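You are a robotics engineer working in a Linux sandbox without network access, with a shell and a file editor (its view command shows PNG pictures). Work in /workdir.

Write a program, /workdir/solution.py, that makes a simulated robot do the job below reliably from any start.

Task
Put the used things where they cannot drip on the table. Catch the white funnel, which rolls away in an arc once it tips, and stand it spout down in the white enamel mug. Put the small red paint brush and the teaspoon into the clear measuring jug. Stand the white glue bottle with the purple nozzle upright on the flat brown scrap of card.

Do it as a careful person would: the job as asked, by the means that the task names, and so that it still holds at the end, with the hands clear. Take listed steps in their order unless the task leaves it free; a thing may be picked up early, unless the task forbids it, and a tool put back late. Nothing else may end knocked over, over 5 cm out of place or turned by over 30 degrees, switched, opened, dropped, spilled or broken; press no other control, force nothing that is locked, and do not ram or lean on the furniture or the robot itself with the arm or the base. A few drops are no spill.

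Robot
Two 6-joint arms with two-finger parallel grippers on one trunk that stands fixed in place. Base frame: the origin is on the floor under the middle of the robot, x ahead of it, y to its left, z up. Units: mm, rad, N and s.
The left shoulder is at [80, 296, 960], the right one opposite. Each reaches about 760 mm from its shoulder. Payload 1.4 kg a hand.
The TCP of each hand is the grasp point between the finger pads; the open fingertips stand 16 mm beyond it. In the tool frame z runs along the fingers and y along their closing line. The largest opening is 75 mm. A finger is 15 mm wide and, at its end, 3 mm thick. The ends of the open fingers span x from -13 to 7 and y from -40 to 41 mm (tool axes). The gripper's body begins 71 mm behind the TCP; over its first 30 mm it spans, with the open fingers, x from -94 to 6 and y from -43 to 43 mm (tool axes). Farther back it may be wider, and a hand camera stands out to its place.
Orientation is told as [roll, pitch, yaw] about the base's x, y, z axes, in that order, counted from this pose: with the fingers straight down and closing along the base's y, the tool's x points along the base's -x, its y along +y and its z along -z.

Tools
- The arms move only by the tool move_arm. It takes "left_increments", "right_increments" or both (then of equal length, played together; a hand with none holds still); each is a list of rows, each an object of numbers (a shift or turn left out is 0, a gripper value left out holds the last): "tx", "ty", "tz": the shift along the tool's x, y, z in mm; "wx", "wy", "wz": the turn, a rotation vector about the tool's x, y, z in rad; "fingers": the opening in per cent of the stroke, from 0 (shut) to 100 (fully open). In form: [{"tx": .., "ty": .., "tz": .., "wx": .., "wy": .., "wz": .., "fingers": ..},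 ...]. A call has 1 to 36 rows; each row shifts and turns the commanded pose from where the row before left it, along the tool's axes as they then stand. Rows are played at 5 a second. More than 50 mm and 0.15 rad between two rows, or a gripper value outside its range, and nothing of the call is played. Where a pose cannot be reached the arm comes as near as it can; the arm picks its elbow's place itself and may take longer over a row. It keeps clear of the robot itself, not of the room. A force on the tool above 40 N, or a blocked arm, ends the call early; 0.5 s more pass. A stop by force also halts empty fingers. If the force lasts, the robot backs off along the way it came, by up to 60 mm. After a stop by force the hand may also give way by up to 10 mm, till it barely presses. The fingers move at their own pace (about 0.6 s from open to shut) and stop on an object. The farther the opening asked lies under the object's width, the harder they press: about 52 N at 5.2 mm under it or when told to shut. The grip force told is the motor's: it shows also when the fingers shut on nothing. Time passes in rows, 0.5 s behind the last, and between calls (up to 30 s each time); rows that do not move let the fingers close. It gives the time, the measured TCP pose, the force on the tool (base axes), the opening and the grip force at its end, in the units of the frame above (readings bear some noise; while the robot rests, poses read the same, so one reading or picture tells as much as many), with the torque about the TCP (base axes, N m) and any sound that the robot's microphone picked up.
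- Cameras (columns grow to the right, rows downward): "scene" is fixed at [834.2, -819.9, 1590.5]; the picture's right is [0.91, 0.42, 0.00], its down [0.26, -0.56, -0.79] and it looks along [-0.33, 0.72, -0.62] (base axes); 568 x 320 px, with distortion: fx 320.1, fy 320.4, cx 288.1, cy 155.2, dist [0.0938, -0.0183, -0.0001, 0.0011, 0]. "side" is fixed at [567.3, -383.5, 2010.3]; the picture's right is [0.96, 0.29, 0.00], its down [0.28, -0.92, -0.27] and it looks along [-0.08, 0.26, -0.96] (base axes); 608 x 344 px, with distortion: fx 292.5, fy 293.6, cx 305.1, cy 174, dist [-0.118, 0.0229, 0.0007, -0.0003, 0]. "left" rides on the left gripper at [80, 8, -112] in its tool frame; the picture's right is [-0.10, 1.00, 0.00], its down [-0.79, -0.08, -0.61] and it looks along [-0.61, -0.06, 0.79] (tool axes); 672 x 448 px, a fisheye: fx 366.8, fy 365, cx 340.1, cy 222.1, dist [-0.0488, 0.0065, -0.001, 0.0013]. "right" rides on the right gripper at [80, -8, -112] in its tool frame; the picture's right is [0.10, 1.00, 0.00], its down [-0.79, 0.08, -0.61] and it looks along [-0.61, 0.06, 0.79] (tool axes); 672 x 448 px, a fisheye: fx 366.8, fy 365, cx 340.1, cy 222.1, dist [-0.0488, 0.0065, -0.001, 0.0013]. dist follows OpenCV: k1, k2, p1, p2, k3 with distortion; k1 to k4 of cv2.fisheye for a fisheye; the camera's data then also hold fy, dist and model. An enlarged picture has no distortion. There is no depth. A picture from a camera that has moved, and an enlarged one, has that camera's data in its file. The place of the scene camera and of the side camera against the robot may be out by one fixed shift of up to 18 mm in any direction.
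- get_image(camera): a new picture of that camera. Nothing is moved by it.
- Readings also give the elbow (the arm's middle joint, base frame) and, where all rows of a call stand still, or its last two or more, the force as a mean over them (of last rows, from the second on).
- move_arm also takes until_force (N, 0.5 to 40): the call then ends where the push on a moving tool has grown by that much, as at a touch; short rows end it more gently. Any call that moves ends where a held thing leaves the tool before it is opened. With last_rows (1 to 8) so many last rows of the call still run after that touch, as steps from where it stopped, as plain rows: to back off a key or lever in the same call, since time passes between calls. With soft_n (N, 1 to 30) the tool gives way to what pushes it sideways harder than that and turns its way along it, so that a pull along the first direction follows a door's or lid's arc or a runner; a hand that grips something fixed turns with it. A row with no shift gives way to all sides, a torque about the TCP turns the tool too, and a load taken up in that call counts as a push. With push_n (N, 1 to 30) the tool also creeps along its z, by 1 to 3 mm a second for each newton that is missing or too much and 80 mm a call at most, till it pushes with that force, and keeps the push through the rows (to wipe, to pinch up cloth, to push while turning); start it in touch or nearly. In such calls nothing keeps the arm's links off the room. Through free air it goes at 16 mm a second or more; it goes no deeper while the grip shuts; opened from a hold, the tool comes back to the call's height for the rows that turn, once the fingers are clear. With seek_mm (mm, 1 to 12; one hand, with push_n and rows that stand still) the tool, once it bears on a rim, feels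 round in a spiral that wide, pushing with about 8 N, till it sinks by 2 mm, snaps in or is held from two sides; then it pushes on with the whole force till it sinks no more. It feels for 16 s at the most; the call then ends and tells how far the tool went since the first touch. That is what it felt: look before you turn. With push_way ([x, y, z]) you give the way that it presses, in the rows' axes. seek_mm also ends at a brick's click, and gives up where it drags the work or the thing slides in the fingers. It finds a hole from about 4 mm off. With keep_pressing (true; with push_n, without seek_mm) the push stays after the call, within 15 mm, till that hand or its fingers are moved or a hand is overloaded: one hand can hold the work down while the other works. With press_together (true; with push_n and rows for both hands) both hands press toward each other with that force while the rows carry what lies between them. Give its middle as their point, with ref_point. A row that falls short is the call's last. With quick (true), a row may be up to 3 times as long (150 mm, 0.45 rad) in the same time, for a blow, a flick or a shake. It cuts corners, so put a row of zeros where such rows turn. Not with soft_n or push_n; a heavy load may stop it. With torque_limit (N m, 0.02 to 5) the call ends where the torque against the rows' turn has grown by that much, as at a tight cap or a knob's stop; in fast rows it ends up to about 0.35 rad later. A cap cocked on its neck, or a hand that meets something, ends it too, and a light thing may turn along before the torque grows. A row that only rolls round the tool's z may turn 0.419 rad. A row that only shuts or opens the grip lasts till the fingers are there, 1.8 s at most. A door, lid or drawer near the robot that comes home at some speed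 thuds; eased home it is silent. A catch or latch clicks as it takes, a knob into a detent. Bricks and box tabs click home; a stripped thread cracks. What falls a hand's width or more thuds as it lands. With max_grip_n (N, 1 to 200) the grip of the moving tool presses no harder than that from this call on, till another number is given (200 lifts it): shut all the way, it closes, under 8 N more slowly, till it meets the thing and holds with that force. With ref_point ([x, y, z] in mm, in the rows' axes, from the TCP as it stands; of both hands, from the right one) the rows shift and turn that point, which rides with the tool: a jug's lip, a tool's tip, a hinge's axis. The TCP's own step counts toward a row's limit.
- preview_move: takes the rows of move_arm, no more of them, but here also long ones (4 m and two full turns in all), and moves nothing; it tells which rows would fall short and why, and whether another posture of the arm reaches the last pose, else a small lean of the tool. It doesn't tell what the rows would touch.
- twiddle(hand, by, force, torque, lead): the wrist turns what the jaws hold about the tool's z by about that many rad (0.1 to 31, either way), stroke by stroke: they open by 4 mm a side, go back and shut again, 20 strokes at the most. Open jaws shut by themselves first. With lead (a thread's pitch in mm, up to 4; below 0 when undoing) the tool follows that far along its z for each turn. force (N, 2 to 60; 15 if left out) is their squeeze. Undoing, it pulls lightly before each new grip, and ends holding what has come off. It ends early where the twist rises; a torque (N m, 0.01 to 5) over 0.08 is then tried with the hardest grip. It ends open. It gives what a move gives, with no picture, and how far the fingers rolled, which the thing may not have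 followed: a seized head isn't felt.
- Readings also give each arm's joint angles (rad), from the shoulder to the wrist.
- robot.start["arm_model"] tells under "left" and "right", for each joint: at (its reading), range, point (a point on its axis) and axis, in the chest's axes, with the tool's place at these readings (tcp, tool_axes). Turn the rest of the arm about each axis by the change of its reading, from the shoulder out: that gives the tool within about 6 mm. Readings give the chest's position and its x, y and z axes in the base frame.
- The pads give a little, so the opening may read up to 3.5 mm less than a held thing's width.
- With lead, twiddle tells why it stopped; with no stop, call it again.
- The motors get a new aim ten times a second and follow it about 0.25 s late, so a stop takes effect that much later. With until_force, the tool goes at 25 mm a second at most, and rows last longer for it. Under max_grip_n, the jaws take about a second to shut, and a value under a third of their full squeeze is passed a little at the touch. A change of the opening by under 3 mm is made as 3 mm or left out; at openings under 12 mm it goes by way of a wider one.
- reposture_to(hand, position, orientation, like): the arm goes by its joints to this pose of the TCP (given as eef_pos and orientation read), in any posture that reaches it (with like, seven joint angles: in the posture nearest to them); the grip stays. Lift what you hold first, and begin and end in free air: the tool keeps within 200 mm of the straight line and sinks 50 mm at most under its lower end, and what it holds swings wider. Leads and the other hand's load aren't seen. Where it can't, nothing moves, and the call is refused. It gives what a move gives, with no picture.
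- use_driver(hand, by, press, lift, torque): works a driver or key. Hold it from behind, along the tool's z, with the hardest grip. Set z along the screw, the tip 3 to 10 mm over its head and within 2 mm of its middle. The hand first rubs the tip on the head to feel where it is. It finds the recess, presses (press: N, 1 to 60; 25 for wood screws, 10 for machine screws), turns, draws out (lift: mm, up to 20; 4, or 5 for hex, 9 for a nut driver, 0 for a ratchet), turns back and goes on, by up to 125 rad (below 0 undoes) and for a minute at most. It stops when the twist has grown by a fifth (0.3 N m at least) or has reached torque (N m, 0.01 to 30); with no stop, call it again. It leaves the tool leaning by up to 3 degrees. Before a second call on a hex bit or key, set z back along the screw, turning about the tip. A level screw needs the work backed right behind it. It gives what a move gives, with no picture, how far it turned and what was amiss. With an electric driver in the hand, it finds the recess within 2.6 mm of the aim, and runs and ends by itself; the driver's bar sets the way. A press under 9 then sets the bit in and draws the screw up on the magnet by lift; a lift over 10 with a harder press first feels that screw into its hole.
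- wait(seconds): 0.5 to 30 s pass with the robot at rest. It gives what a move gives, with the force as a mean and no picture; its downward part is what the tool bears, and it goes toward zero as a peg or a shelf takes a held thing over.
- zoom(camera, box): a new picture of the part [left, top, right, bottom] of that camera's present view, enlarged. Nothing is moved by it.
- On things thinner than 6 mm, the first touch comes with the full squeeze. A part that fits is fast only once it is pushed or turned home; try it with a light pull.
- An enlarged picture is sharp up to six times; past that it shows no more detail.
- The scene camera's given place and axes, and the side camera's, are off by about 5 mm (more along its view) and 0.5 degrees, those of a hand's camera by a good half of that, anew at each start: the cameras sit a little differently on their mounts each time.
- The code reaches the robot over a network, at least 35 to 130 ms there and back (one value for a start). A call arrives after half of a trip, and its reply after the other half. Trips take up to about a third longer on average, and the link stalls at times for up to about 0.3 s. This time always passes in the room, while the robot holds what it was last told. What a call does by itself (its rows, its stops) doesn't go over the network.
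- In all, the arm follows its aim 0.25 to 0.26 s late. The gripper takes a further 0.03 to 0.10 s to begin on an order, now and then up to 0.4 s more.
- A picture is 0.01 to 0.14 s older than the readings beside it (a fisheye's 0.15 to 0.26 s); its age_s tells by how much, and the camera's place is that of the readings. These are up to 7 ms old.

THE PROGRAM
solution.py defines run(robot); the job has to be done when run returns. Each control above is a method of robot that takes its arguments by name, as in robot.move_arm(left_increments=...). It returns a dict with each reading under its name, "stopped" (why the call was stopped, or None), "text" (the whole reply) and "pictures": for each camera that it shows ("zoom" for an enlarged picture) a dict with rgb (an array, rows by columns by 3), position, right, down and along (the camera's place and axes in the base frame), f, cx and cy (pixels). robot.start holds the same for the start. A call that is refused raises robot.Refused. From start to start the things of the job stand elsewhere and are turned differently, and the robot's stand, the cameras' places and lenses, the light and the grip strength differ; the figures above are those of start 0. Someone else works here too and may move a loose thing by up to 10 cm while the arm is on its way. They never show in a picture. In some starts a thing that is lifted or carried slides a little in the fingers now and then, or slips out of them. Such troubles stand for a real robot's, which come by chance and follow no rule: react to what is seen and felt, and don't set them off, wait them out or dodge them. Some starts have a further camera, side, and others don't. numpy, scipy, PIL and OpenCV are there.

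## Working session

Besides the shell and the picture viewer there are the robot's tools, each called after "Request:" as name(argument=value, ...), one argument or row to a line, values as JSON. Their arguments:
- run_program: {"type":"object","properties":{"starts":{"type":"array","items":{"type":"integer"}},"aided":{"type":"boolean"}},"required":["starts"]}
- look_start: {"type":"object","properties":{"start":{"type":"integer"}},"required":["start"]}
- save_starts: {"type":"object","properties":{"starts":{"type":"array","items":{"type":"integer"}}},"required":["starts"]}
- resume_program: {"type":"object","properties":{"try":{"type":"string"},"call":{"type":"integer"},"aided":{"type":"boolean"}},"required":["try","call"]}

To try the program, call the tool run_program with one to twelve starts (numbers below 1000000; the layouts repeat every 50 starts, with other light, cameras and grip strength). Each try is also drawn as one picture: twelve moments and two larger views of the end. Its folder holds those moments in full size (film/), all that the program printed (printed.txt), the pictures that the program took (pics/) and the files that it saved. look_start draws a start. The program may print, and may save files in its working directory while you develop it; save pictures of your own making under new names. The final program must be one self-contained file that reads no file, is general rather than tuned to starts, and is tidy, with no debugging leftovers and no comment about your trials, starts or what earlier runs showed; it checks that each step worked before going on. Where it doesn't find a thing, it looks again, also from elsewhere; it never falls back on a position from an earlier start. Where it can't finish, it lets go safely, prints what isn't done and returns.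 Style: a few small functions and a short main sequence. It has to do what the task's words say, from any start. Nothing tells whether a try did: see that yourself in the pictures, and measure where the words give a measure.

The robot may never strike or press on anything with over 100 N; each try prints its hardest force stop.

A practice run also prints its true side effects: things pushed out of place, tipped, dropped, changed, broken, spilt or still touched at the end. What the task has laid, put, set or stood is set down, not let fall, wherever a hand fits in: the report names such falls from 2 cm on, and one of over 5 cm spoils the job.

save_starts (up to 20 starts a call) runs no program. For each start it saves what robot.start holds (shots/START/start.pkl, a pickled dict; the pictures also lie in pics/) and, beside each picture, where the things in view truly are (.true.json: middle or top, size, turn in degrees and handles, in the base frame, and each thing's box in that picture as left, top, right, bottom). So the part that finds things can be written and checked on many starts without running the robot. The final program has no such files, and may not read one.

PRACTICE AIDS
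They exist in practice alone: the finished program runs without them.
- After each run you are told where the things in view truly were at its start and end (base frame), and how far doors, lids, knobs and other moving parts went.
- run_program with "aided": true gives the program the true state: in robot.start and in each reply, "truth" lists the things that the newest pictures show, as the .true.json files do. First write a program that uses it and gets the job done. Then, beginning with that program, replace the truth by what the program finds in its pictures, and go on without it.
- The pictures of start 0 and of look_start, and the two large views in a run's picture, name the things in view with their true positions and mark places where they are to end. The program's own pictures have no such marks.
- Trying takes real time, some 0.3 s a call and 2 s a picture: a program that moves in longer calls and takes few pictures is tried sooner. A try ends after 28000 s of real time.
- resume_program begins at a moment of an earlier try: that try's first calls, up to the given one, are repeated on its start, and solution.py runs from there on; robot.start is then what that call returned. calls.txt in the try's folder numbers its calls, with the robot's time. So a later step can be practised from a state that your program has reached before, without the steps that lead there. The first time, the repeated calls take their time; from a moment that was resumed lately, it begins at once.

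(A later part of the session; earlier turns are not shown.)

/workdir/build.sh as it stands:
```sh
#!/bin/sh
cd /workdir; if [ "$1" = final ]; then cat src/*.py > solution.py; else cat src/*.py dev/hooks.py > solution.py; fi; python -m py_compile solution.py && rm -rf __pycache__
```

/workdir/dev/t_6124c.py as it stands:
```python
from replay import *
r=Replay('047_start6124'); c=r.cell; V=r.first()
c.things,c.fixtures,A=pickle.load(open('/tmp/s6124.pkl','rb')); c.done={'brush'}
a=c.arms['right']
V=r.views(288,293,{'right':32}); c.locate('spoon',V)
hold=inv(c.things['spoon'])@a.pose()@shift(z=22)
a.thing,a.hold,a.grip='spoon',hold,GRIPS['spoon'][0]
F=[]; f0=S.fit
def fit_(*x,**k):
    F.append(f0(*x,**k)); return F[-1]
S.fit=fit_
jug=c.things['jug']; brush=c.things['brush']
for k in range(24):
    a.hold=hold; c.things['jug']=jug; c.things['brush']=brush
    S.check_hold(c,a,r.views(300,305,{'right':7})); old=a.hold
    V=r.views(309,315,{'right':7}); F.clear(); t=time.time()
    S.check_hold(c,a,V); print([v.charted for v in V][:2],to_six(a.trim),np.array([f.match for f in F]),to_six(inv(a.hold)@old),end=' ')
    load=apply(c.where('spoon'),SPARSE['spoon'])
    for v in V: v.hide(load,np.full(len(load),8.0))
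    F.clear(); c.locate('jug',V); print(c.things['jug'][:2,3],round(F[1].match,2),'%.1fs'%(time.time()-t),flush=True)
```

```bash
cat /tmp/bash_jobs.1000/e82a794cd109/stdout /tmp/bash_jobs.1000/e82a794cd109/stderr
```

```text
1 [['rhan>jug 27 s-0.00 h153 z8', 'b1.46/0.79', 'az-0.0 o15'], ['rhan>tab 22 s-0.05 h126', 'b0.57/0.98', 'rhan>jug 24 s-0.03 h126 z11', 'b0.91/0.80']]
2 [['rhan>jug 26 s-0.00 h152 z13', 'b1.41/0.62', 'az-0.0 o23'], ['rhan>tab 23 s-0.06 h124', 'b0.53/0.96', 'rhan>jug 17 s-0.06 h126 z20', 'b0.88/0.59']]
3 [['rhan>jug 25 s0.00 h155 z8', 'b1.90/0.87', 'az0.0 o7'], ['rhan>tab 27 s-0.04 h102', 'b0.57/0.92', 'rhan>jug 19 s-0.06 h124 z21', 'b0.82/0.95']]
4 [['rhan>jug 28 s0.00 h152 z8', 'b1.12/0.81', 'az-0.0 o14'], ['rhan>tab 27 s0.02 h105', 'b1.16/0.91', 'rhan>tab 27 s0.02 h119', 'b0.90/0.92', 'rhan>jug 21 s0.05 h124 z19', 'b0.81/1.08']]
6 [['rhan>jug 28 s-0.00 h152 z8', 'b1.21/0.87', 'az0.0 o15'], ['lhan>tab 19 s0.00 h124', 'b0.58/0.99', 'rhan>jug 13 s-0.06 h122 z25', 'b0.81/1.07']]
7 [['rhan>tab 28 s0.03 h149', 'b0.89/0.92', 'rhan>jug 23 s0.03 h152 z8', 'b0.82/1.03', 'az-0.0 o-10'], ['rhan>tab 26 s-0.03 h97', 'b0.77/0.91', 'rhan>tab 27 s-0.03 h104', 'b0.89/0.89', 'rhan>jug 11 s-0.06 h115 z27', 'b0.83/0.92']]
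8 [['rhan>jug 18 s-0.06 h149 z14', 'b1.21/1.65', 'az-0.4 o25'], ['rhan>tab 26 s0.05 h116', 'b0.65/0.91', 'rhan>jug 13 s0.06 h122 z24', 'b0.81/1.49']]
9 [['rhan>jug 24 s-0.00 h150 z13', 'b0.80/1.63', 'az0.0 o2'], ['rhan>tab 22 s0.02 h103', 'b0.51/0.96', 'rhan>jug 14 s0.06 h123 z23', 'b0.76/1.74']]
10 [['rhan>jug 25 s-0.02 h151 z10', 'b0.86/0.69', 'az-0.3 o13'], ['rhan>tab 27 s-0.03 h99', 'b0.59/0.90', 'rhan>jug 8 s-0.05 h123 z28', 'b0.82/0.81']]
11 [['rhan>jug 28 s-0.00 h152 z8', 'b0.98/1.10', 'az-0.0 o13'], ['rhan>tab 24 s-0.06 h118', 'b0.52/0.95', 'rhan>jug 23 s-0.05 h124 z17', 'b0.85/0.66']]
12 [['rhan>tab 25 s0.06 h143', 'b0.63/1.02', 'rhan>jug 25 s0.04 h151 z8', 'b0.82/0.72', 'az0.0 o2'], ['rhan>tab 26 s0.03 h97', 'b0.91/0.91', 'rhan>jug 14 s0.06 h113 z20', 'b0.81/0.62']]
13 [['rhan>jug 14 s0.00 h158 z8', 'b1.89/0.62', 'az0.0 o-25'], ['lhan>tab 20 s-0.00 h130', 'b0.92/1.33', 'rhan>jug 15 s-0.06 h124 z20', 'b0.82/0.92']]
14 [['rhan>jug 28 s-0.00 h151 z8', 'b1.04/0.69', 'az-0.0 o14'], ['rhan>tab 27 s0.02 h119', 'b0.65/0.88', 'rhan>jug 20 s0.06 h124 z18', 'b0.82/0.70']]
17 [['rhan>jug 24 s-0.00 h149 z15', 'b0.71/0.63', 'az0.0 o11'], ['rhan>tab 27 s0.02 h110', 'b0.87/0.91', 'rhan>jug 15 s0.06 h124 z23', 'b0.81/0.82']]
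20 [['rhan>jug 27 s-0.00 h150 z8', 'b1.31/1.04', 'az-0.0 o13'], ['rhan>tab 24 s0.05 h110', 'b0.51/0.97', 'rhan>jug 16 s0.06 h124 z21', 'b0.81/0.88']]
21 [['rhan>jug 27 s-0.00 h152 z9', 'b0.99/1.17', 'az-0.0 o15'], ['rhan>tab 22 s0.06 h98', 'b0.74/1.00', 'rhan>jug 17 s0.06 h123 z20', 'b0.80/1.18']]
22 [['rhan>jug 23 s-0.00 h151 z14', 'b0.77/0.65', 'az-0.0 o8'], ['rhan>tab 27 s-0.04 h101', 'b0.75/0.92', 'rhan>jug 5 s-0.06 h124 z27', 'b0.80/0.95']]
23 [['rhan>jug 24 s-0.00 h155 z8', 'b1.65/0.66', 'az0.0 o6'], ['rhan>tab 26 s0.04 h98', 'b1.20/0.92', 'rhan>jug 15 s0.07 h124 z22', 'b0.81/0.60']]
24 [['rhan>tab 28 s0.03 h146', 'b1.25/0.92', 'rhan>jug 24 s0.04 h152 z8', 'b0.82/1.24', 'az0.3 o6'], ['rhan>jug 27 s0.00 h127 z8', 'b1.27/0.94']]
26 [['rhan>jug 28 s0.00 h151 z8', 'b1.27/1.18', 'az0.0 o14'], ['lhan>tab 18 s-0.00 h97', 'b0.95/0.96', 'rhan>tab 14 s0.06 h99', 'b0.94/1.21', 'rhan>jug 17 s0.02 h122 z22', 'b0.94/1.56']]
27 [['rhan>jug 27 s-0.00 h153 z8', 'b1.00/1.22', 'az-0.0 o15'], ['rhan>tab 27 s-0.05 h123', 'b0.55/0.92', 'rhan>tab 28 s-0.02 h122', 'b0.90/0.91', 'rhan>jug 5 s-0.06 h125 z23', 'b0.78/1.44']]
28 [['rhan>jug 27 s-0.00 h147 z8', 'b1.39/0.95', 'az0.0 o12'], ['rhan>tab 27 s-0.03 h116', 'b0.65/0.90', 'rhan>jug 12 s-0.06 h124 z24', 'b0.83/1.19']]
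29 [['rhan>jug 26 s0.00 h152 z8', 'b1.20/0.71', 'az-0.0 o10'], ['rhan>tab 26 s-0.04 h102', 'b0.57/0.92', 'rhan>jug 19 s-0.05 h124 z20', 'b0.82/0.58']]
30 [['rhan>tab 28 s-0.02 h149', 'b1.34/0.91', 'rhan>jug 24 s-0.04 h149 z8', 'b0.82/1.10', 'az-0.0 o2'], ['rhan>tab 27 s-0.03 h106', 'b0.63/0.88', 'rhan>jug 5 s-0.05 h123 z31', 'b0.81/1.18']]
32 [['rhan>jug 27 s0.00 h153 z8', 'b1.43/1.46', 'az0.0 o15'], ['rhan>tab 27 s-0.05 h121', 'b0.57/0.93', 'rhan>jug 20 s-0.06 h124 z18', 'b0.82/1.38']]
34 [['rhan>jug 26 s0.00 h151 z8', 'b1.60/1.18', 'az-0.0 o14'], ['rhan>tab 26 s-0.03 h112', 'b0.55/0.90', 'rhan>jug 21 s-0.06 h124 z18', 'b0.81/0.90']]
36 [['rhan>jug 28 s0.00 h152 z8', 'b1.07/0.74', 'az-0.0 o12'], ['rhan>tab 23 s-0.06 h122', 'b0.53/0.95', 'rhan>jug 18 s-0.06 h126 z20', 'b0.88/0.65']]
37 [['rhan>tab 28 s-0.02 h146', 'b1.10/0.91', 'rhan>jug 24 s-0.03 h152 z9', 'b0.82/0.81', 'az0.0 o1'], ['rhan>tab 25 s0.04 h115', 'b0.55/0.94', 'rhan>jug 16 s0.06 h124 z23', 'b0.81/1.05']]
38 [['rhan>jug 27 s-0.00 h151 z8', 'b1.30/0.60', 'az0.0 o14'], ['rhan>tab 27 s-0.02 h104', 'b0.91/0.92', 'rhan>jug 0 s-0.06 h124 z30', 'b0.81/0.97']]
39 [['rhan>tab 25 s0.00 h147', 'b1.20/1.06', 'rhan>jug 28 s-0.00 h151 z8', 'b0.94/0.77', 'az0.0 o13'], ['rhan>jug 26 s-0.00 h125 z9', 'b1.05/0.83']]
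40 [['rhan>tab 29 s0.02 h151', 'b1.32/0.91', 'rhan>jug 23 s0.04 h151 z9', 'b0.82/0.95', 'az-0.0 o-4'], ['rhan>tab 27 s0.03 h111', 'b0.96/0.91', 'rhan>jug 17 s0.06 h116 z20', 'b0.81/0.59']]
41 [['rhan>jug 24 s-0.01 h152 z9', 'b0.84/1.05', 'az-0.2 o7'], ['rhan>tab 23 s-0.05 h91', 'b0.58/0.99', 'rhan>jug 16 s-0.06 h123 z20', 'b0.75/0.72']]
42 [['rhan>tab 28 s-0.03 h146', 'b1.15/0.92', 'rhan>jug 25 s-0.03 h152 z11', 'b0.83/0.62', 'az0.0 o19'], ['rhan>tab 27 s-0.04 h104', 'b0.69/0.92', 'rhan>jug 16 s-0.06 h123 z20', 'b0.82/0.58']]
43 [['rhan>jug 25 s-0.00 h156 z8', 'b1.49/0.71', 'az0.0 o15'], ['rhan>tab 27 s-0.05 h116', 'b0.60/0.92', 'rhan>jug 20 s-0.06 h124 z20', 'b0.81/0.62']]
46 [['rhan>jug 28 s0.00 h152 z8', 'b1.02/0.79', 'az-0.0 o14'], ['rhan>tab 28 s0.03 h100', 'b1.07/0.91', 'rhan>jug 19 s0.04 h123 z20', 'b0.81/0.76']]
47 [['rhan>jug 27 s0.00 h151 z9', 'b0.97/1.05', 'az-0.0 o15'], ['rhan>tab 27 s0.03 h98', 'b0.77/0.89', 'rhan>jug 19 s0.06 h122 z19', 'b0.82/0.62']]
48 [['rhan>jug 21 s-0.00 h146 z19', 'b1.07/1.42', 'az-0.0 o10'], ['rhan>tab 27 s-0.03 h102', 'b0.86/0.89', 'rhan>jug 21 s-0.06 h121 z19', 'b0.82/0.76']]
brush 50 tip-rim, brush, wall, hand, z, merit
[[22.79  0.   12.5  13.86  8.   13.97]
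 [29.66  0.   16.27 14.83  8.   22.71]
 [32.67  0.   21.88 19.16  8.   26.37]
 [37.08  0.   26.59 22.23 14.29 28.02]]
spoon 50 tip-rim, brush, wall, hand, z, merit
[[17.34  7.47 11.38  7.71  8.    0.44]
 [22.23 10.13 16.83 11.3  10.82  9.53]
 [31.94 13.79 26.19 14.72 19.97 17.16]
 [38.75 18.79 34.69 16.84 25.   24.07]]

real	12m10.614s
user	12m4.281s
sys	0m0.930s
```

```bash
cd /workdir/dev && sed -i 's/range(24)/range(60)/' t_6124c.py && OMP_NUM_THREADS=1 python3 t_6124c.py | awk -F'] ' '{print $4}' | sort | uniq -c | sort -rn | head -5; cd .. && ./build.sh final && awk 'length>125' solution.py | wc -l
```

```text
      5 [-0.  0.  0. -0.  0.  0.
      5 [ 0. -0.  0. -0. -0.  0.
      5 [ 0.  0.  0. -0. -0. -0.
      4 [0. 0. 0. 0. 0. 0.
      4 [ 0. -0.  0.  0.  0.  0.
0
```

Request:
run_program(
  starts=[6125,6126,6127,6128,6129,6130],
)

```text
start 6125: the program ran to its end; ended at 552 s after 451 calls; force stops 0; side effects: none; picture: runs/050_start6125/film.png
truly, at the start (base frame, mm): funnel middle [563.0, 21.0, 942.0], turned -143.0 degrees; enamel mug middle [562.0, 295.0, 920.0], turned -22.0 degrees; paint brush middle [382.0, -282.0, 887.0], turned 92.0 degrees; measuring jug middle [574.0, -224.0, 952.0], turned -20.0 degrees; teaspoon middle [431.0, 39.0, 887.0], turned 95.0 degrees; glue bottle middle [407.0, 441.0, 967.0], turned -27.0 degrees; scrap card middle [679.0, 190.0, 881.0], turned -90.0 degrees; sanding block middle [430.0, -550.0, 895.0], turned -90.0 degrees
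truly, at the end (base frame, mm): funnel middle [540.0, 295.0, 946.0], turned -145.0 degrees; enamel mug middle [562.0, 295.0, 920.0], turned -22.0 degrees; paint brush middle [595.0, -217.0, 970.0], turned -180.0 degrees; measuring jug middle [574.0, -224.0, 952.0], turned -20.0 degrees; teaspoon middle [577.0, -203.0, 947.0], turned -165.0 degrees; glue bottle middle [680.0, 189.0, 970.0], turned 20.0 degrees; scrap card middle [679.0, 190.0, 881.0], turned -90.0 degrees; sanding block middle [430.0, -550.0, 895.0], turned -90.0 degrees
truly, parts that move: cooler latch turns from 0 (shut) to 90 (open) degrees: -0 at the start, -0 to -0 on the way, -0 at the end; tool case clasp turns from 0 (shut) to 75 (open) degrees: 0 at the start, 0 to 0 on the way, 0 at the end; plain end carrying handle turns from 0 (shut) to 168 (open) degrees: -0 at the start, -0 to -0 on the way, -0 at the end; cooler lid turns from 0 (shut) to 100 (open) degrees: -0 at the start, -0 to -0 on the way, -0 at the end; drain end carrying handle turns from 0 (shut) to 168 (open) degrees: -0 at the start, -0 to -0 on the way, -0 at the end

start 6126: the program ran to its end; ended at 746 s after 697 calls; force stops 0; side effects: none; picture: runs/050_start6126/film.png
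truly, at the start (base frame, mm): funnel middle [530.0, 140.0, 942.0], turned 90.0 degrees; enamel mug middle [535.0, 295.0, 920.0], turned 94.0 degrees; paint brush middle [399.0, -259.0, 887.0], turned 98.0 degrees; measuring jug middle [559.0, -182.0, 952.0], turned 0.0 degrees; teaspoon middle [526.0, 31.0, 887.0], turned 171.0 degrees; glue bottle middle [395.0, 237.0, 967.0], turned 89.0 degrees; scrap card middle [679.0, 190.0, 881.0], turned -90.0 degrees; sanding block middle [430.0, -550.0, 895.0], turned -90.0 degrees
truly, at the end (base frame, mm): funnel middle [548.0, 274.0, 946.0], turned -25.0 degrees; enamel mug middle [535.0, 295.0, 920.0], turned 94.0 degrees; paint brush middle [585.0, -186.0, 971.0], turned -179.0 degrees; measuring jug middle [559.0, -182.0, 952.0], turned 0.0 degrees; teaspoon middle [557.0, -158.0, 950.0], turned -128.0 degrees; glue bottle middle [679.0, 190.0, 970.0], turned 93.0 degrees; scrap card middle [679.0, 190.0, 881.0], turned -90.0 degrees; sanding block middle [430.0, -550.0, 895.0], turned -90.0 degrees
truly, parts that move: cooler latch turns from 0 (shut) to 90 (open) degrees: -0 at the start, -0 to -0 on the way, -0 at the end; tool case clasp turns from 0 (shut) to 75 (open) degrees: 0 at the start, 0 to 0 on the way, 0 at the end; plain end carrying handle turns from 0 (shut) to 168 (open) degrees: -0 at the start, -0 to -0 on the way, -0 at the end; cooler lid turns from 0 (shut) to 100 (open) degrees: -0 at the start, -0 to -0 on the way, -0 at the end; drain end carrying handle turns from 0 (shut) to 168 (open) degrees: -0 at the start, -0 to -0 on the way, -0 at the end
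deliver bottle - the left arm stopped: stopped (left hand): the held thing left the tool; the commanded pose is now the measured one

start 6127: the program ran to its end; ended at 514 s after 471 calls; force stops 0; side effects: none; picture: runs/050_start6127/film.png
truly, at the start (base frame, mm): funnel middle [559.0, -40.0, 942.0], turned 64.0 degrees; enamel mug middle [540.0, 168.0, 920.0], turned -36.0 degrees; paint brush middle [417.0, -532.0, 887.0], turned -108.0 degrees; measuring jug middle [634.0, -416.0, 952.0], turned 51.0 degrees; teaspoon middle [565.0, -237.0, 887.0], turned -24.0 degrees; glue bottle middle [418.0, 59.0, 967.0], turned -6.0 degrees; scrap card middle [729.0, -60.0, 881.0], turned -90.0 degrees
truly, at the end (base frame, mm): funnel middle [529.0, 168.0, 946.0], turned -82.0 degrees; enamel mug middle [540.0, 168.0, 920.0], turned -36.0 degrees; paint brush middle [660.0, -427.0, 970.0], turned 177.0 degrees; measuring jug middle [634.0, -416.0, 952.0], turned 51.0 degrees; teaspoon middle [633.0, -441.0, 942.0], turned 168.0 degrees; glue bottle middle [731.0, -61.0, 970.0], turned 15.0 degrees; scrap card middle [729.0, -60.0, 881.0], turned -90.0 degrees
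truly, parts that move: cooler latch turns from 0 (shut) to 90 (open) degrees: -0 at the start, -0 to -0 on the way, -0 at the end; tool case clasp turns from 0 (shut) to 75 (open) degrees: 0 at the start, 0 to 0 on the way, 0 at the end; tool case lid turns from 0 (shut) to 105 (open) degrees: -0 at the start, -0 to -0 on the way, -0 at the end; plain end carrying handle turns from 0 (shut) to 168 (open) degrees: -0 at the start, -0 to -0 on the way, -0 at the end; cooler lid turns from 0 (shut) to 100 (open) degrees: -0 at the start, -0 to -0 on the way, -0 at the end; drain end carrying handle turns from 0 (shut) to 168 (open) degrees: -0 at the start, -0 to -0 on the way, -0 at the end

start 6128: the simulator could not run this start; take another

start 6129: the program ran to its end; ended at 529 s after 465 calls; force stops 0; side effects: none; picture: runs/050_start6129/film.png
truly, at the start (base frame, mm): funnel middle [470.0, 93.0, 942.0], turned 154.0 degrees; enamel mug middle [549.0, 406.0, 920.0], turned -136.0 degrees; paint brush middle [424.0, -257.0, 887.0], turned -79.0 degrees; measuring jug middle [726.0, -316.0, 952.0], turned 49.0 degrees; teaspoon middle [500.0, -62.0, 887.0], turned -144.0 degrees; glue bottle middle [461.0, 233.0, 967.0], turned -132.0 degrees; scrap card middle [729.0, 140.0, 881.0], turned -90.0 degrees; sanding block middle [480.0, -600.0, 895.0], turned -90.0 degrees
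truly, at the end (base frame, mm): funnel middle [555.0, 407.0, 946.0], turned -120.0 degrees; enamel mug middle [549.0, 406.0, 920.0], turned -136.0 degrees; paint brush middle [751.0, -332.0, 970.0], turned -178.0 degrees; measuring jug middle [726.0, -316.0, 952.0], turned 49.0 degrees; teaspoon middle [726.0, -337.0, 949.0], turned -176.0 degrees; glue bottle middle [728.0, 143.0, 970.0], turned 168.0 degrees; scrap card middle [729.0, 140.0, 881.0], turned -90.0 degrees; sanding block middle [480.0, -600.0, 895.0], turned -90.0 degrees
truly, parts that move: cooler latch turns from 0 (shut) to 90 (open) degrees: -0 at the start, -0 to -0 on the way, -0 at the end; tool case clasp turns from 0 (shut) to 75 (open) degrees: 0 at the start, 0 to 0 on the way, 0 at the end; plain end carrying handle turns from 0 (shut) to 168 (open) degrees: -0 at the start, -0 to -0 on the way, -0 at the end; cooler lid turns from 0 (shut) to 100 (open) degrees: -0 at the start, -0 to -0 on the way, -0 at the end; drain end carrying handle turns from 0 (shut) to 168 (open) degrees: -0 at the start, -0 to -0 on the way, -0 at the end

start 6130: the program ran to its end; ended at 568 s after 554 calls; force stops 0; side effects: none; picture: runs/050_start6130/film.png
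truly, at the start (base frame, mm): funnel middle [550.0, 81.0, 942.0], turned 68.0 degrees; enamel mug middle [529.0, 282.0, 920.0], turned 109.0 degrees; paint brush middle [413.0, -246.0, 887.0], turned 0.0 degrees; measuring jug middle [658.0, -225.0, 952.0], turned -69.0 degrees; teaspoon middle [395.0, -43.0, 887.0], turned -111.0 degrees; glue bottle middle [401.0, 229.0, 967.0], turned -162.0 degrees; scrap card middle [679.0, 140.0, 881.0], turned -90.0 degrees; sanding block middle [430.0, -600.0, 895.0], turned -90.0 degrees
truly, at the end (base frame, mm): funnel middle [522.0, 266.0, 946.0], turned -166.0 degrees; enamel mug middle [529.0, 282.0, 920.0], turned 109.0 degrees; paint brush middle [687.0, -209.0, 970.0], turned -179.0 degrees; measuring jug middle [658.0, -225.0, 952.0], turned -69.0 degrees; teaspoon middle [655.0, -214.0, 945.0], turned -178.0 degrees; glue bottle middle [679.0, 144.0, 970.0], turned -178.0 degrees; scrap card middle [679.0, 140.0, 881.0], turned -90.0 degrees; sanding block middle [430.0, -600.0, 895.0], turned -90.0 degrees
truly, parts that move: cooler latch turns from 0 (shut) to 90 (open) degrees: -0 at the start, -0 to -0 on the way, -0 at the end; plain end carrying handle turns from 0 (shut) to 168 (open) degrees: -0 at the start, -0 to -0 on the way, -0 at the end; tool case lid turns from 0 (shut) to 105 (open) degrees: -0 at the start, -0 to -0 on the way, -0 at the end; tool case clasp turns from 0 (shut) to 75 (open) degrees: 0 at the start, 0 to 0 on the way, 0 at the end; cooler lid turns from 0 (shut) to 100 (open) degrees: -0 at the start, -0 to -0 on the way, -0 at the end; drain end carrying handle turns from 0 (shut) to 168 (open) degrees: -0 at the start, -0 to -0 on the way, -0 at the end
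```

Request:
run_program(
  starts=[6131,6132,6133,6134,6135,6136],
)

```text
start 6131: the program ran to its end; ended at 471 s after 461 calls; force stops 0; side effects: none; picture: runs/051_start6131/film.png
truly, at the start (base frame, mm): funnel middle [546.0, 56.0, 942.0], turned 145.0 degrees; enamel mug middle [606.0, 273.0, 920.0], turned 173.0 degrees; paint brush middle [451.0, -465.0, 887.0], turned 56.0 degrees; measuring jug middle [688.0, -428.0, 952.0], turned -103.0 degrees; teaspoon middle [498.0, -204.0, 887.0], turned -71.0 degrees; glue bottle middle [415.0, 304.0, 967.0], turned 108.0 degrees; scrap card middle [729.0, 40.0, 881.0], turned -90.0 degrees; sanding block middle [480.0, -700.0, 895.0], turned -90.0 degrees
truly, at the end (base frame, mm): funnel middle [612.0, 265.0, 946.0], turned -142.0 degrees; enamel mug middle [606.0, 273.0, 920.0], turned 173.0 degrees; paint brush middle [727.0, -412.0, 970.0], turned -178.0 degrees; measuring jug middle [688.0, -428.0, 952.0], turned -103.0 degrees; teaspoon middle [705.0, -424.0, 945.0], turned 159.0 degrees; glue bottle middle [733.0, 42.0, 970.0], turned 118.0 degrees; scrap card middle [729.0, 40.0, 881.0], turned -90.0 degrees
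truly, parts that move: cooler latch turns from 0 (shut) to 90 (open) degrees: -0 at the start, -0 to -0 on the way, -0 at the end; tool case clasp turns from 0 (shut) to 75 (open) degrees: 0 at the start, 0 to 0 on the way, 0 at the end; tool case lid turns from 0 (shut) to 105 (open) degrees: -0 at the start, -0 to -0 on the way, -0 at the end; plain end carrying handle turns from 0 (shut) to 168 (open) degrees: -0 at the start, -0 to -0 on the way, -0 at the end; cooler lid turns from 0 (shut) to 100 (open) degrees: -0 at the start, -0 to -0 on the way, -0 at the end; drain end carrying handle turns from 0 (shut) to 168 (open) degrees: -0 at the start, -0 to -0 on the way, -0 at the end
deliver funnel - the funnel has moved

start 6132: the program ran to its end; ended at 539 s after 497 calls; force stops 0; side effects: none; picture: runs/051_start6132/film.png
truly, at the start (base frame, mm): funnel middle [546.0, 131.0, 942.0], turned -110.0 degrees; enamel mug middle [538.0, 302.0, 920.0], turned -18.0 degrees; paint brush middle [379.0, -257.0, 887.0], turned 91.0 degrees; measuring jug middle [566.0, -287.0, 952.0], turned 104.0 degrees; teaspoon middle [455.0, 9.0, 887.0], turned -6.0 degrees; glue bottle middle [504.0, 432.0, 967.0], turned -120.0 degrees; scrap card middle [679.0, 190.0, 881.0], turned -90.0 degrees; sanding block middle [430.0, -550.0, 895.0], turned -90.0 degrees
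truly, at the end (base frame, mm): funnel middle [527.0, 318.0, 946.0], turned 68.0 degrees; enamel mug middle [538.0, 302.0, 920.0], turned -18.0 degrees; paint brush middle [608.0, -304.0, 970.0], turned -177.0 degrees; measuring jug middle [566.0, -287.0, 952.0], turned 104.0 degrees; teaspoon middle [581.0, -302.0, 948.0], turned 171.0 degrees; glue bottle middle [676.0, 194.0, 970.0], turned -121.0 degrees; scrap card middle [679.0, 190.0, 881.0], turned -90.0 degrees; sanding block middle [430.0, -550.0, 895.0], turned -90.0 degrees
truly, parts that move: cooler latch turns from 0 (shut) to 90 (open) degrees: -0 at the start, -0 to -0 on the way, -0 at the end; tool case clasp turns from 0 (shut) to 75 (open) degrees: 0 at the start, 0 to 0 on the way, 0 at the end; plain end carrying handle turns from 0 (shut) to 168 (open) degrees: -0 at the start, -0 to -0 on the way, -0 at the end; cooler lid turns from 0 (shut) to 100 (open) degrees: -0 at the start, -0 to -0 on the way, -0 at the end; drain end carrying handle turns from 0 (shut) to 168 (open) degrees: -0 at the start, -0 to -0 on the way, -0 at the end

start 6133: the program ran to its end; ended at 445 s after 432 calls; force stops 0; side effects: none; picture: runs/051_start6133/film.png
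truly, at the start (base frame, mm): funnel middle [558.0, -81.0, 942.0], turned 164.0 degrees; enamel mug middle [570.0, 307.0, 920.0], turned -158.0 degrees; paint brush middle [371.0, -464.0, 887.0], turned 76.0 degrees; measuring jug middle [588.0, -315.0, 952.0], turned 126.0 degrees; teaspoon middle [359.0, -107.0, 887.0], turned 77.0 degrees; glue bottle middle [424.0, 312.0, 967.0], turned 160.0 degrees; scrap card middle [679.0, 90.0, 881.0], turned -90.0 degrees; sanding block middle [430.0, -650.0, 895.0], turned -90.0 degrees
truly, at the end (base frame, mm): funnel middle [577.0, 320.0, 946.0], turned 132.0 degrees; enamel mug middle [570.0, 307.0, 920.0], turned -158.0 degrees; paint brush middle [633.0, -322.0, 970.0], turned -179.0 degrees; measuring jug middle [589.0, -315.0, 952.0], turned 126.0 degrees; teaspoon middle [615.0, -339.0, 947.0], turned 161.0 degrees; glue bottle middle [682.0, 93.0, 970.0], turned 155.0 degrees; scrap card middle [679.0, 90.0, 881.0], turned -90.0 degrees; sanding block middle [430.0, -650.0, 895.0], turned -90.0 degrees
truly, parts that move: cooler latch turns from 0 (shut) to 90 (open) degrees: -0 at the start, -0 to -0 on the way, -0 at the end; tool case clasp turns from 0 (shut) to 75 (open) degrees: 0 at the start, 0 to 0 on the way, 0 at the end; tool case lid turns from 0 (shut) to 105 (open) degrees: -0 at the start, -0 to -0 on the way, -0 at the end; plain end carrying handle turns from 0 (shut) to 168 (open) degrees: -0 at the start, -0 to -0 on the way, -0 at the end; cooler lid turns from 0 (shut) to 100 (open) degrees: -0 at the start, -0 to -0 on the way, -0 at the end; drain end carrying handle turns from 0 (shut) to 168 (open) degrees: -0 at the start, -0 to -0 on the way, -0 at the end

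start 6134: the program ran to its end; ended at 612 s after 570 calls; force stops 0; side effects: none; picture: runs/051_start6134/film.png
truly, at the start (base frame, mm): funnel middle [591.0, 16.0, 942.0], turned 97.0 degrees; enamel mug middle [593.0, 319.0, 920.0], turned -168.0 degrees; paint brush middle [428.0, -361.0, 887.0], turned -61.0 degrees; measuring jug middle [641.0, -178.0, 952.0], turned -105.0 degrees; teaspoon middle [432.0, -17.0, 887.0], turned 179.0 degrees; glue bottle middle [454.0, 170.0, 967.0], turned -104.0 degrees; scrap card middle [729.0, 140.0, 881.0], turned -90.0 degrees; sanding block middle [480.0, -600.0, 895.0], turned -90.0 degrees
truly, at the end (base frame, mm): funnel middle [618.0, 316.0, 946.0], turned -40.0 degrees; enamel mug middle [593.0, 319.0, 920.0], turned -168.0 degrees; paint brush middle [681.0, -159.0, 970.0], turned -177.0 degrees; measuring jug middle [641.0, -178.0, 952.0], turned -105.0 degrees; teaspoon middle [653.0, -156.0, 941.0], turned -145.0 degrees; glue bottle middle [729.0, 142.0, 970.0], turned -87.0 degrees; scrap card middle [729.0, 140.0, 881.0], turned -90.0 degrees; sanding block middle [480.0, -600.0, 895.0], turned -90.0 degrees
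truly, parts that move: cooler latch turns from 0 (shut) to 90 (open) degrees: -0 at the start, -0 to -0 on the way, -0 at the end; tool case clasp turns from 0 (shut) to 75 (open) degrees: 0 at the start, 0 to 0 on the way, 0 at the end; plain end carrying handle turns from 0 (shut) to 168 (open) degrees: -0 at the start, -0 to -0 on the way, -0 at the end; cooler lid turns from 0 (shut) to 100 (open) degrees: -0 at the start, -0 to -0 on the way, -0 at the end; drain end carrying handle turns from 0 (shut) to 168 (open) degrees: -0 at the start, -0 to -0 on the way, -0 at the end
deliver brush - the brush has moved

start 6135: the program ran to its end; ended at 522 s after 457 calls; force stops 0; side effects: none; picture: runs/051_start6135/film.png
truly, at the start (base frame, mm): funnel middle [598.0, 52.0, 942.0], turned -76.0 degrees; enamel mug middle [617.0, 254.0, 920.0], turned -9.0 degrees; paint brush middle [457.0, -357.0, 887.0], turned 79.0 degrees; measuring jug middle [719.0, -314.0, 952.0], turned -51.0 degrees; teaspoon middle [411.0, -26.0, 887.0], turned 115.0 degrees; glue bottle middle [457.0, 291.0, 967.0], turned 63.0 degrees; scrap card middle [729.0, 140.0, 881.0], turned -90.0 degrees; sanding block middle [480.0, -600.0, 895.0], turned -90.0 degrees
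truly, at the end (base frame, mm): funnel middle [600.0, 267.0, 946.0], turned 122.0 degrees; enamel mug middle [617.0, 254.0, 920.0], turned -9.0 degrees; paint brush middle [749.0, -297.0, 971.0], turned -177.0 degrees; measuring jug middle [719.0, -314.0, 952.0], turned -51.0 degrees; teaspoon middle [729.0, -289.0, 951.0], turned 173.0 degrees; glue bottle middle [732.0, 142.0, 970.0], turned 6.0 degrees; scrap card middle [729.0, 140.0, 881.0], turned -90.0 degrees; sanding block middle [480.0, -600.0, 895.0], turned -90.0 degrees
truly, parts that move: cooler latch turns from 0 (shut) to 90 (open) degrees: -0 at the start, -0 to -0 on the way, -0 at the end; tool case clasp turns from 0 (shut) to 75 (open) degrees: 0 at the start, 0 to 0 on the way, 0 at the end; plain end carrying handle turns from 0 (shut) to 168 (open) degrees: -0 at the start, -0 to -0 on the way, -0 at the end; cooler lid turns from 0 (shut) to 100 (open) degrees: -0 at the start, -0 to -0 on the way, -0 at the end; drain end carrying handle turns from 0 (shut) to 168 (open) degrees: -0 at the start, -0 to -0 on the way, -0 at the end
deliver brush - the brush has moved

start 6136: the program ran to its end; ended at 500 s after 487 calls; force stops 0; side effects: none; picture: runs/051_start6136/film.png
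truly, at the start (base frame, mm): funnel middle [614.0, -24.0, 942.0], turned -88.0 degrees; enamel mug middle [570.0, 367.0, 920.0], turned 38.0 degrees; paint brush middle [469.0, -328.0, 887.0], turned 73.0 degrees; measuring jug middle [626.0, -334.0, 952.0], turned 119.0 degrees; teaspoon middle [481.0, -1.0, 887.0], turned 85.0 degrees; glue bottle middle [434.0, 221.0, 967.0], turned -22.0 degrees; scrap card middle [729.0, 90.0, 881.0], turned -90.0 degrees; sanding block middle [480.0, -650.0, 895.0], turned -90.0 degrees
truly, at the end (base frame, mm): funnel middle [549.0, 353.0, 946.0], turned -147.0 degrees; enamel mug middle [570.0, 367.0, 920.0], turned 38.0 degrees; paint brush middle [669.0, -347.0, 970.0], turned 180.0 degrees; measuring jug middle [626.0, -334.0, 952.0], turned 119.0 degrees; teaspoon middle [641.0, -334.0, 942.0], turned -165.0 degrees; glue bottle middle [731.0, 90.0, 970.0], turned -18.0 degrees; scrap card middle [729.0, 90.0, 881.0], turned -90.0 degrees
truly, parts that move: cooler latch turns from 0 (shut) to 90 (open) degrees: -0 at the start, -0 to -0 on the way, -0 at the end; tool case clasp turns from 0 (shut) to 75 (open) degrees: 0 at the start, 0 to 0 on the way, 0 at the end; plain end carrying handle turns from 0 (shut) to 168 (open) degrees: -0 at the start, -0 to -0 on the way, -0 at the end; tool case lid turns from 0 (shut) to 105 (open) degrees: -0 at the start, -0 to -0 on the way, -0 at the end; cooler lid turns from 0 (shut) to 100 (open) degrees: -0 at the start, -0 to -0 on the way, -0 at the end; drain end carrying handle turns from 0 (shut) to 168 (open) degrees: -0 at the start, -0 to -0 on the way, -0 at the end
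```

```bash
cd /workdir && ls runs/051_start6131/film | tr '\n' ' ' && cat > dev/ends.py <<'EOF'
import sys,glob,cv2,numpy as np
T=[]
for d in sorted(sum((glob.glob('/workdir/runs/%s_start*'%r) for r in sys.argv[1:]),[])):
    im=cv2.imread(d+'/film.png')
    if im is None: continue
    p=sorted(f for f in glob.glob(d+'/film/*.png') if f.split('/')[-1][0].isdigit())
    im=cv2.imread(p[-1]) if p else im[380:570,960:]
    im=cv2.resize(im,(568,320),interpolation=cv2.INTER_CUBIC); cv2.putText(im,d.split('start')[-1],(6,40),0,0.8,(0,255,255),2); T.append(im)
while len(T)%3: T.append(T[0]*0)
cv2.imwrite('/workdir/dev/my.png',np.vstack([np.hstack(T[i:i+3]) for i in range(0,len(T),3)]))
EOF
python3 dev/ends.py 050 051
```

```text
00_0s.png 01_25s.png 02_46s.png 03_70s.png 04_118s.png 05_147s.png 06_177s.png 07_223s.png 08_263s.png 09_328s.png 10_385s.png 11_471s.png 
```

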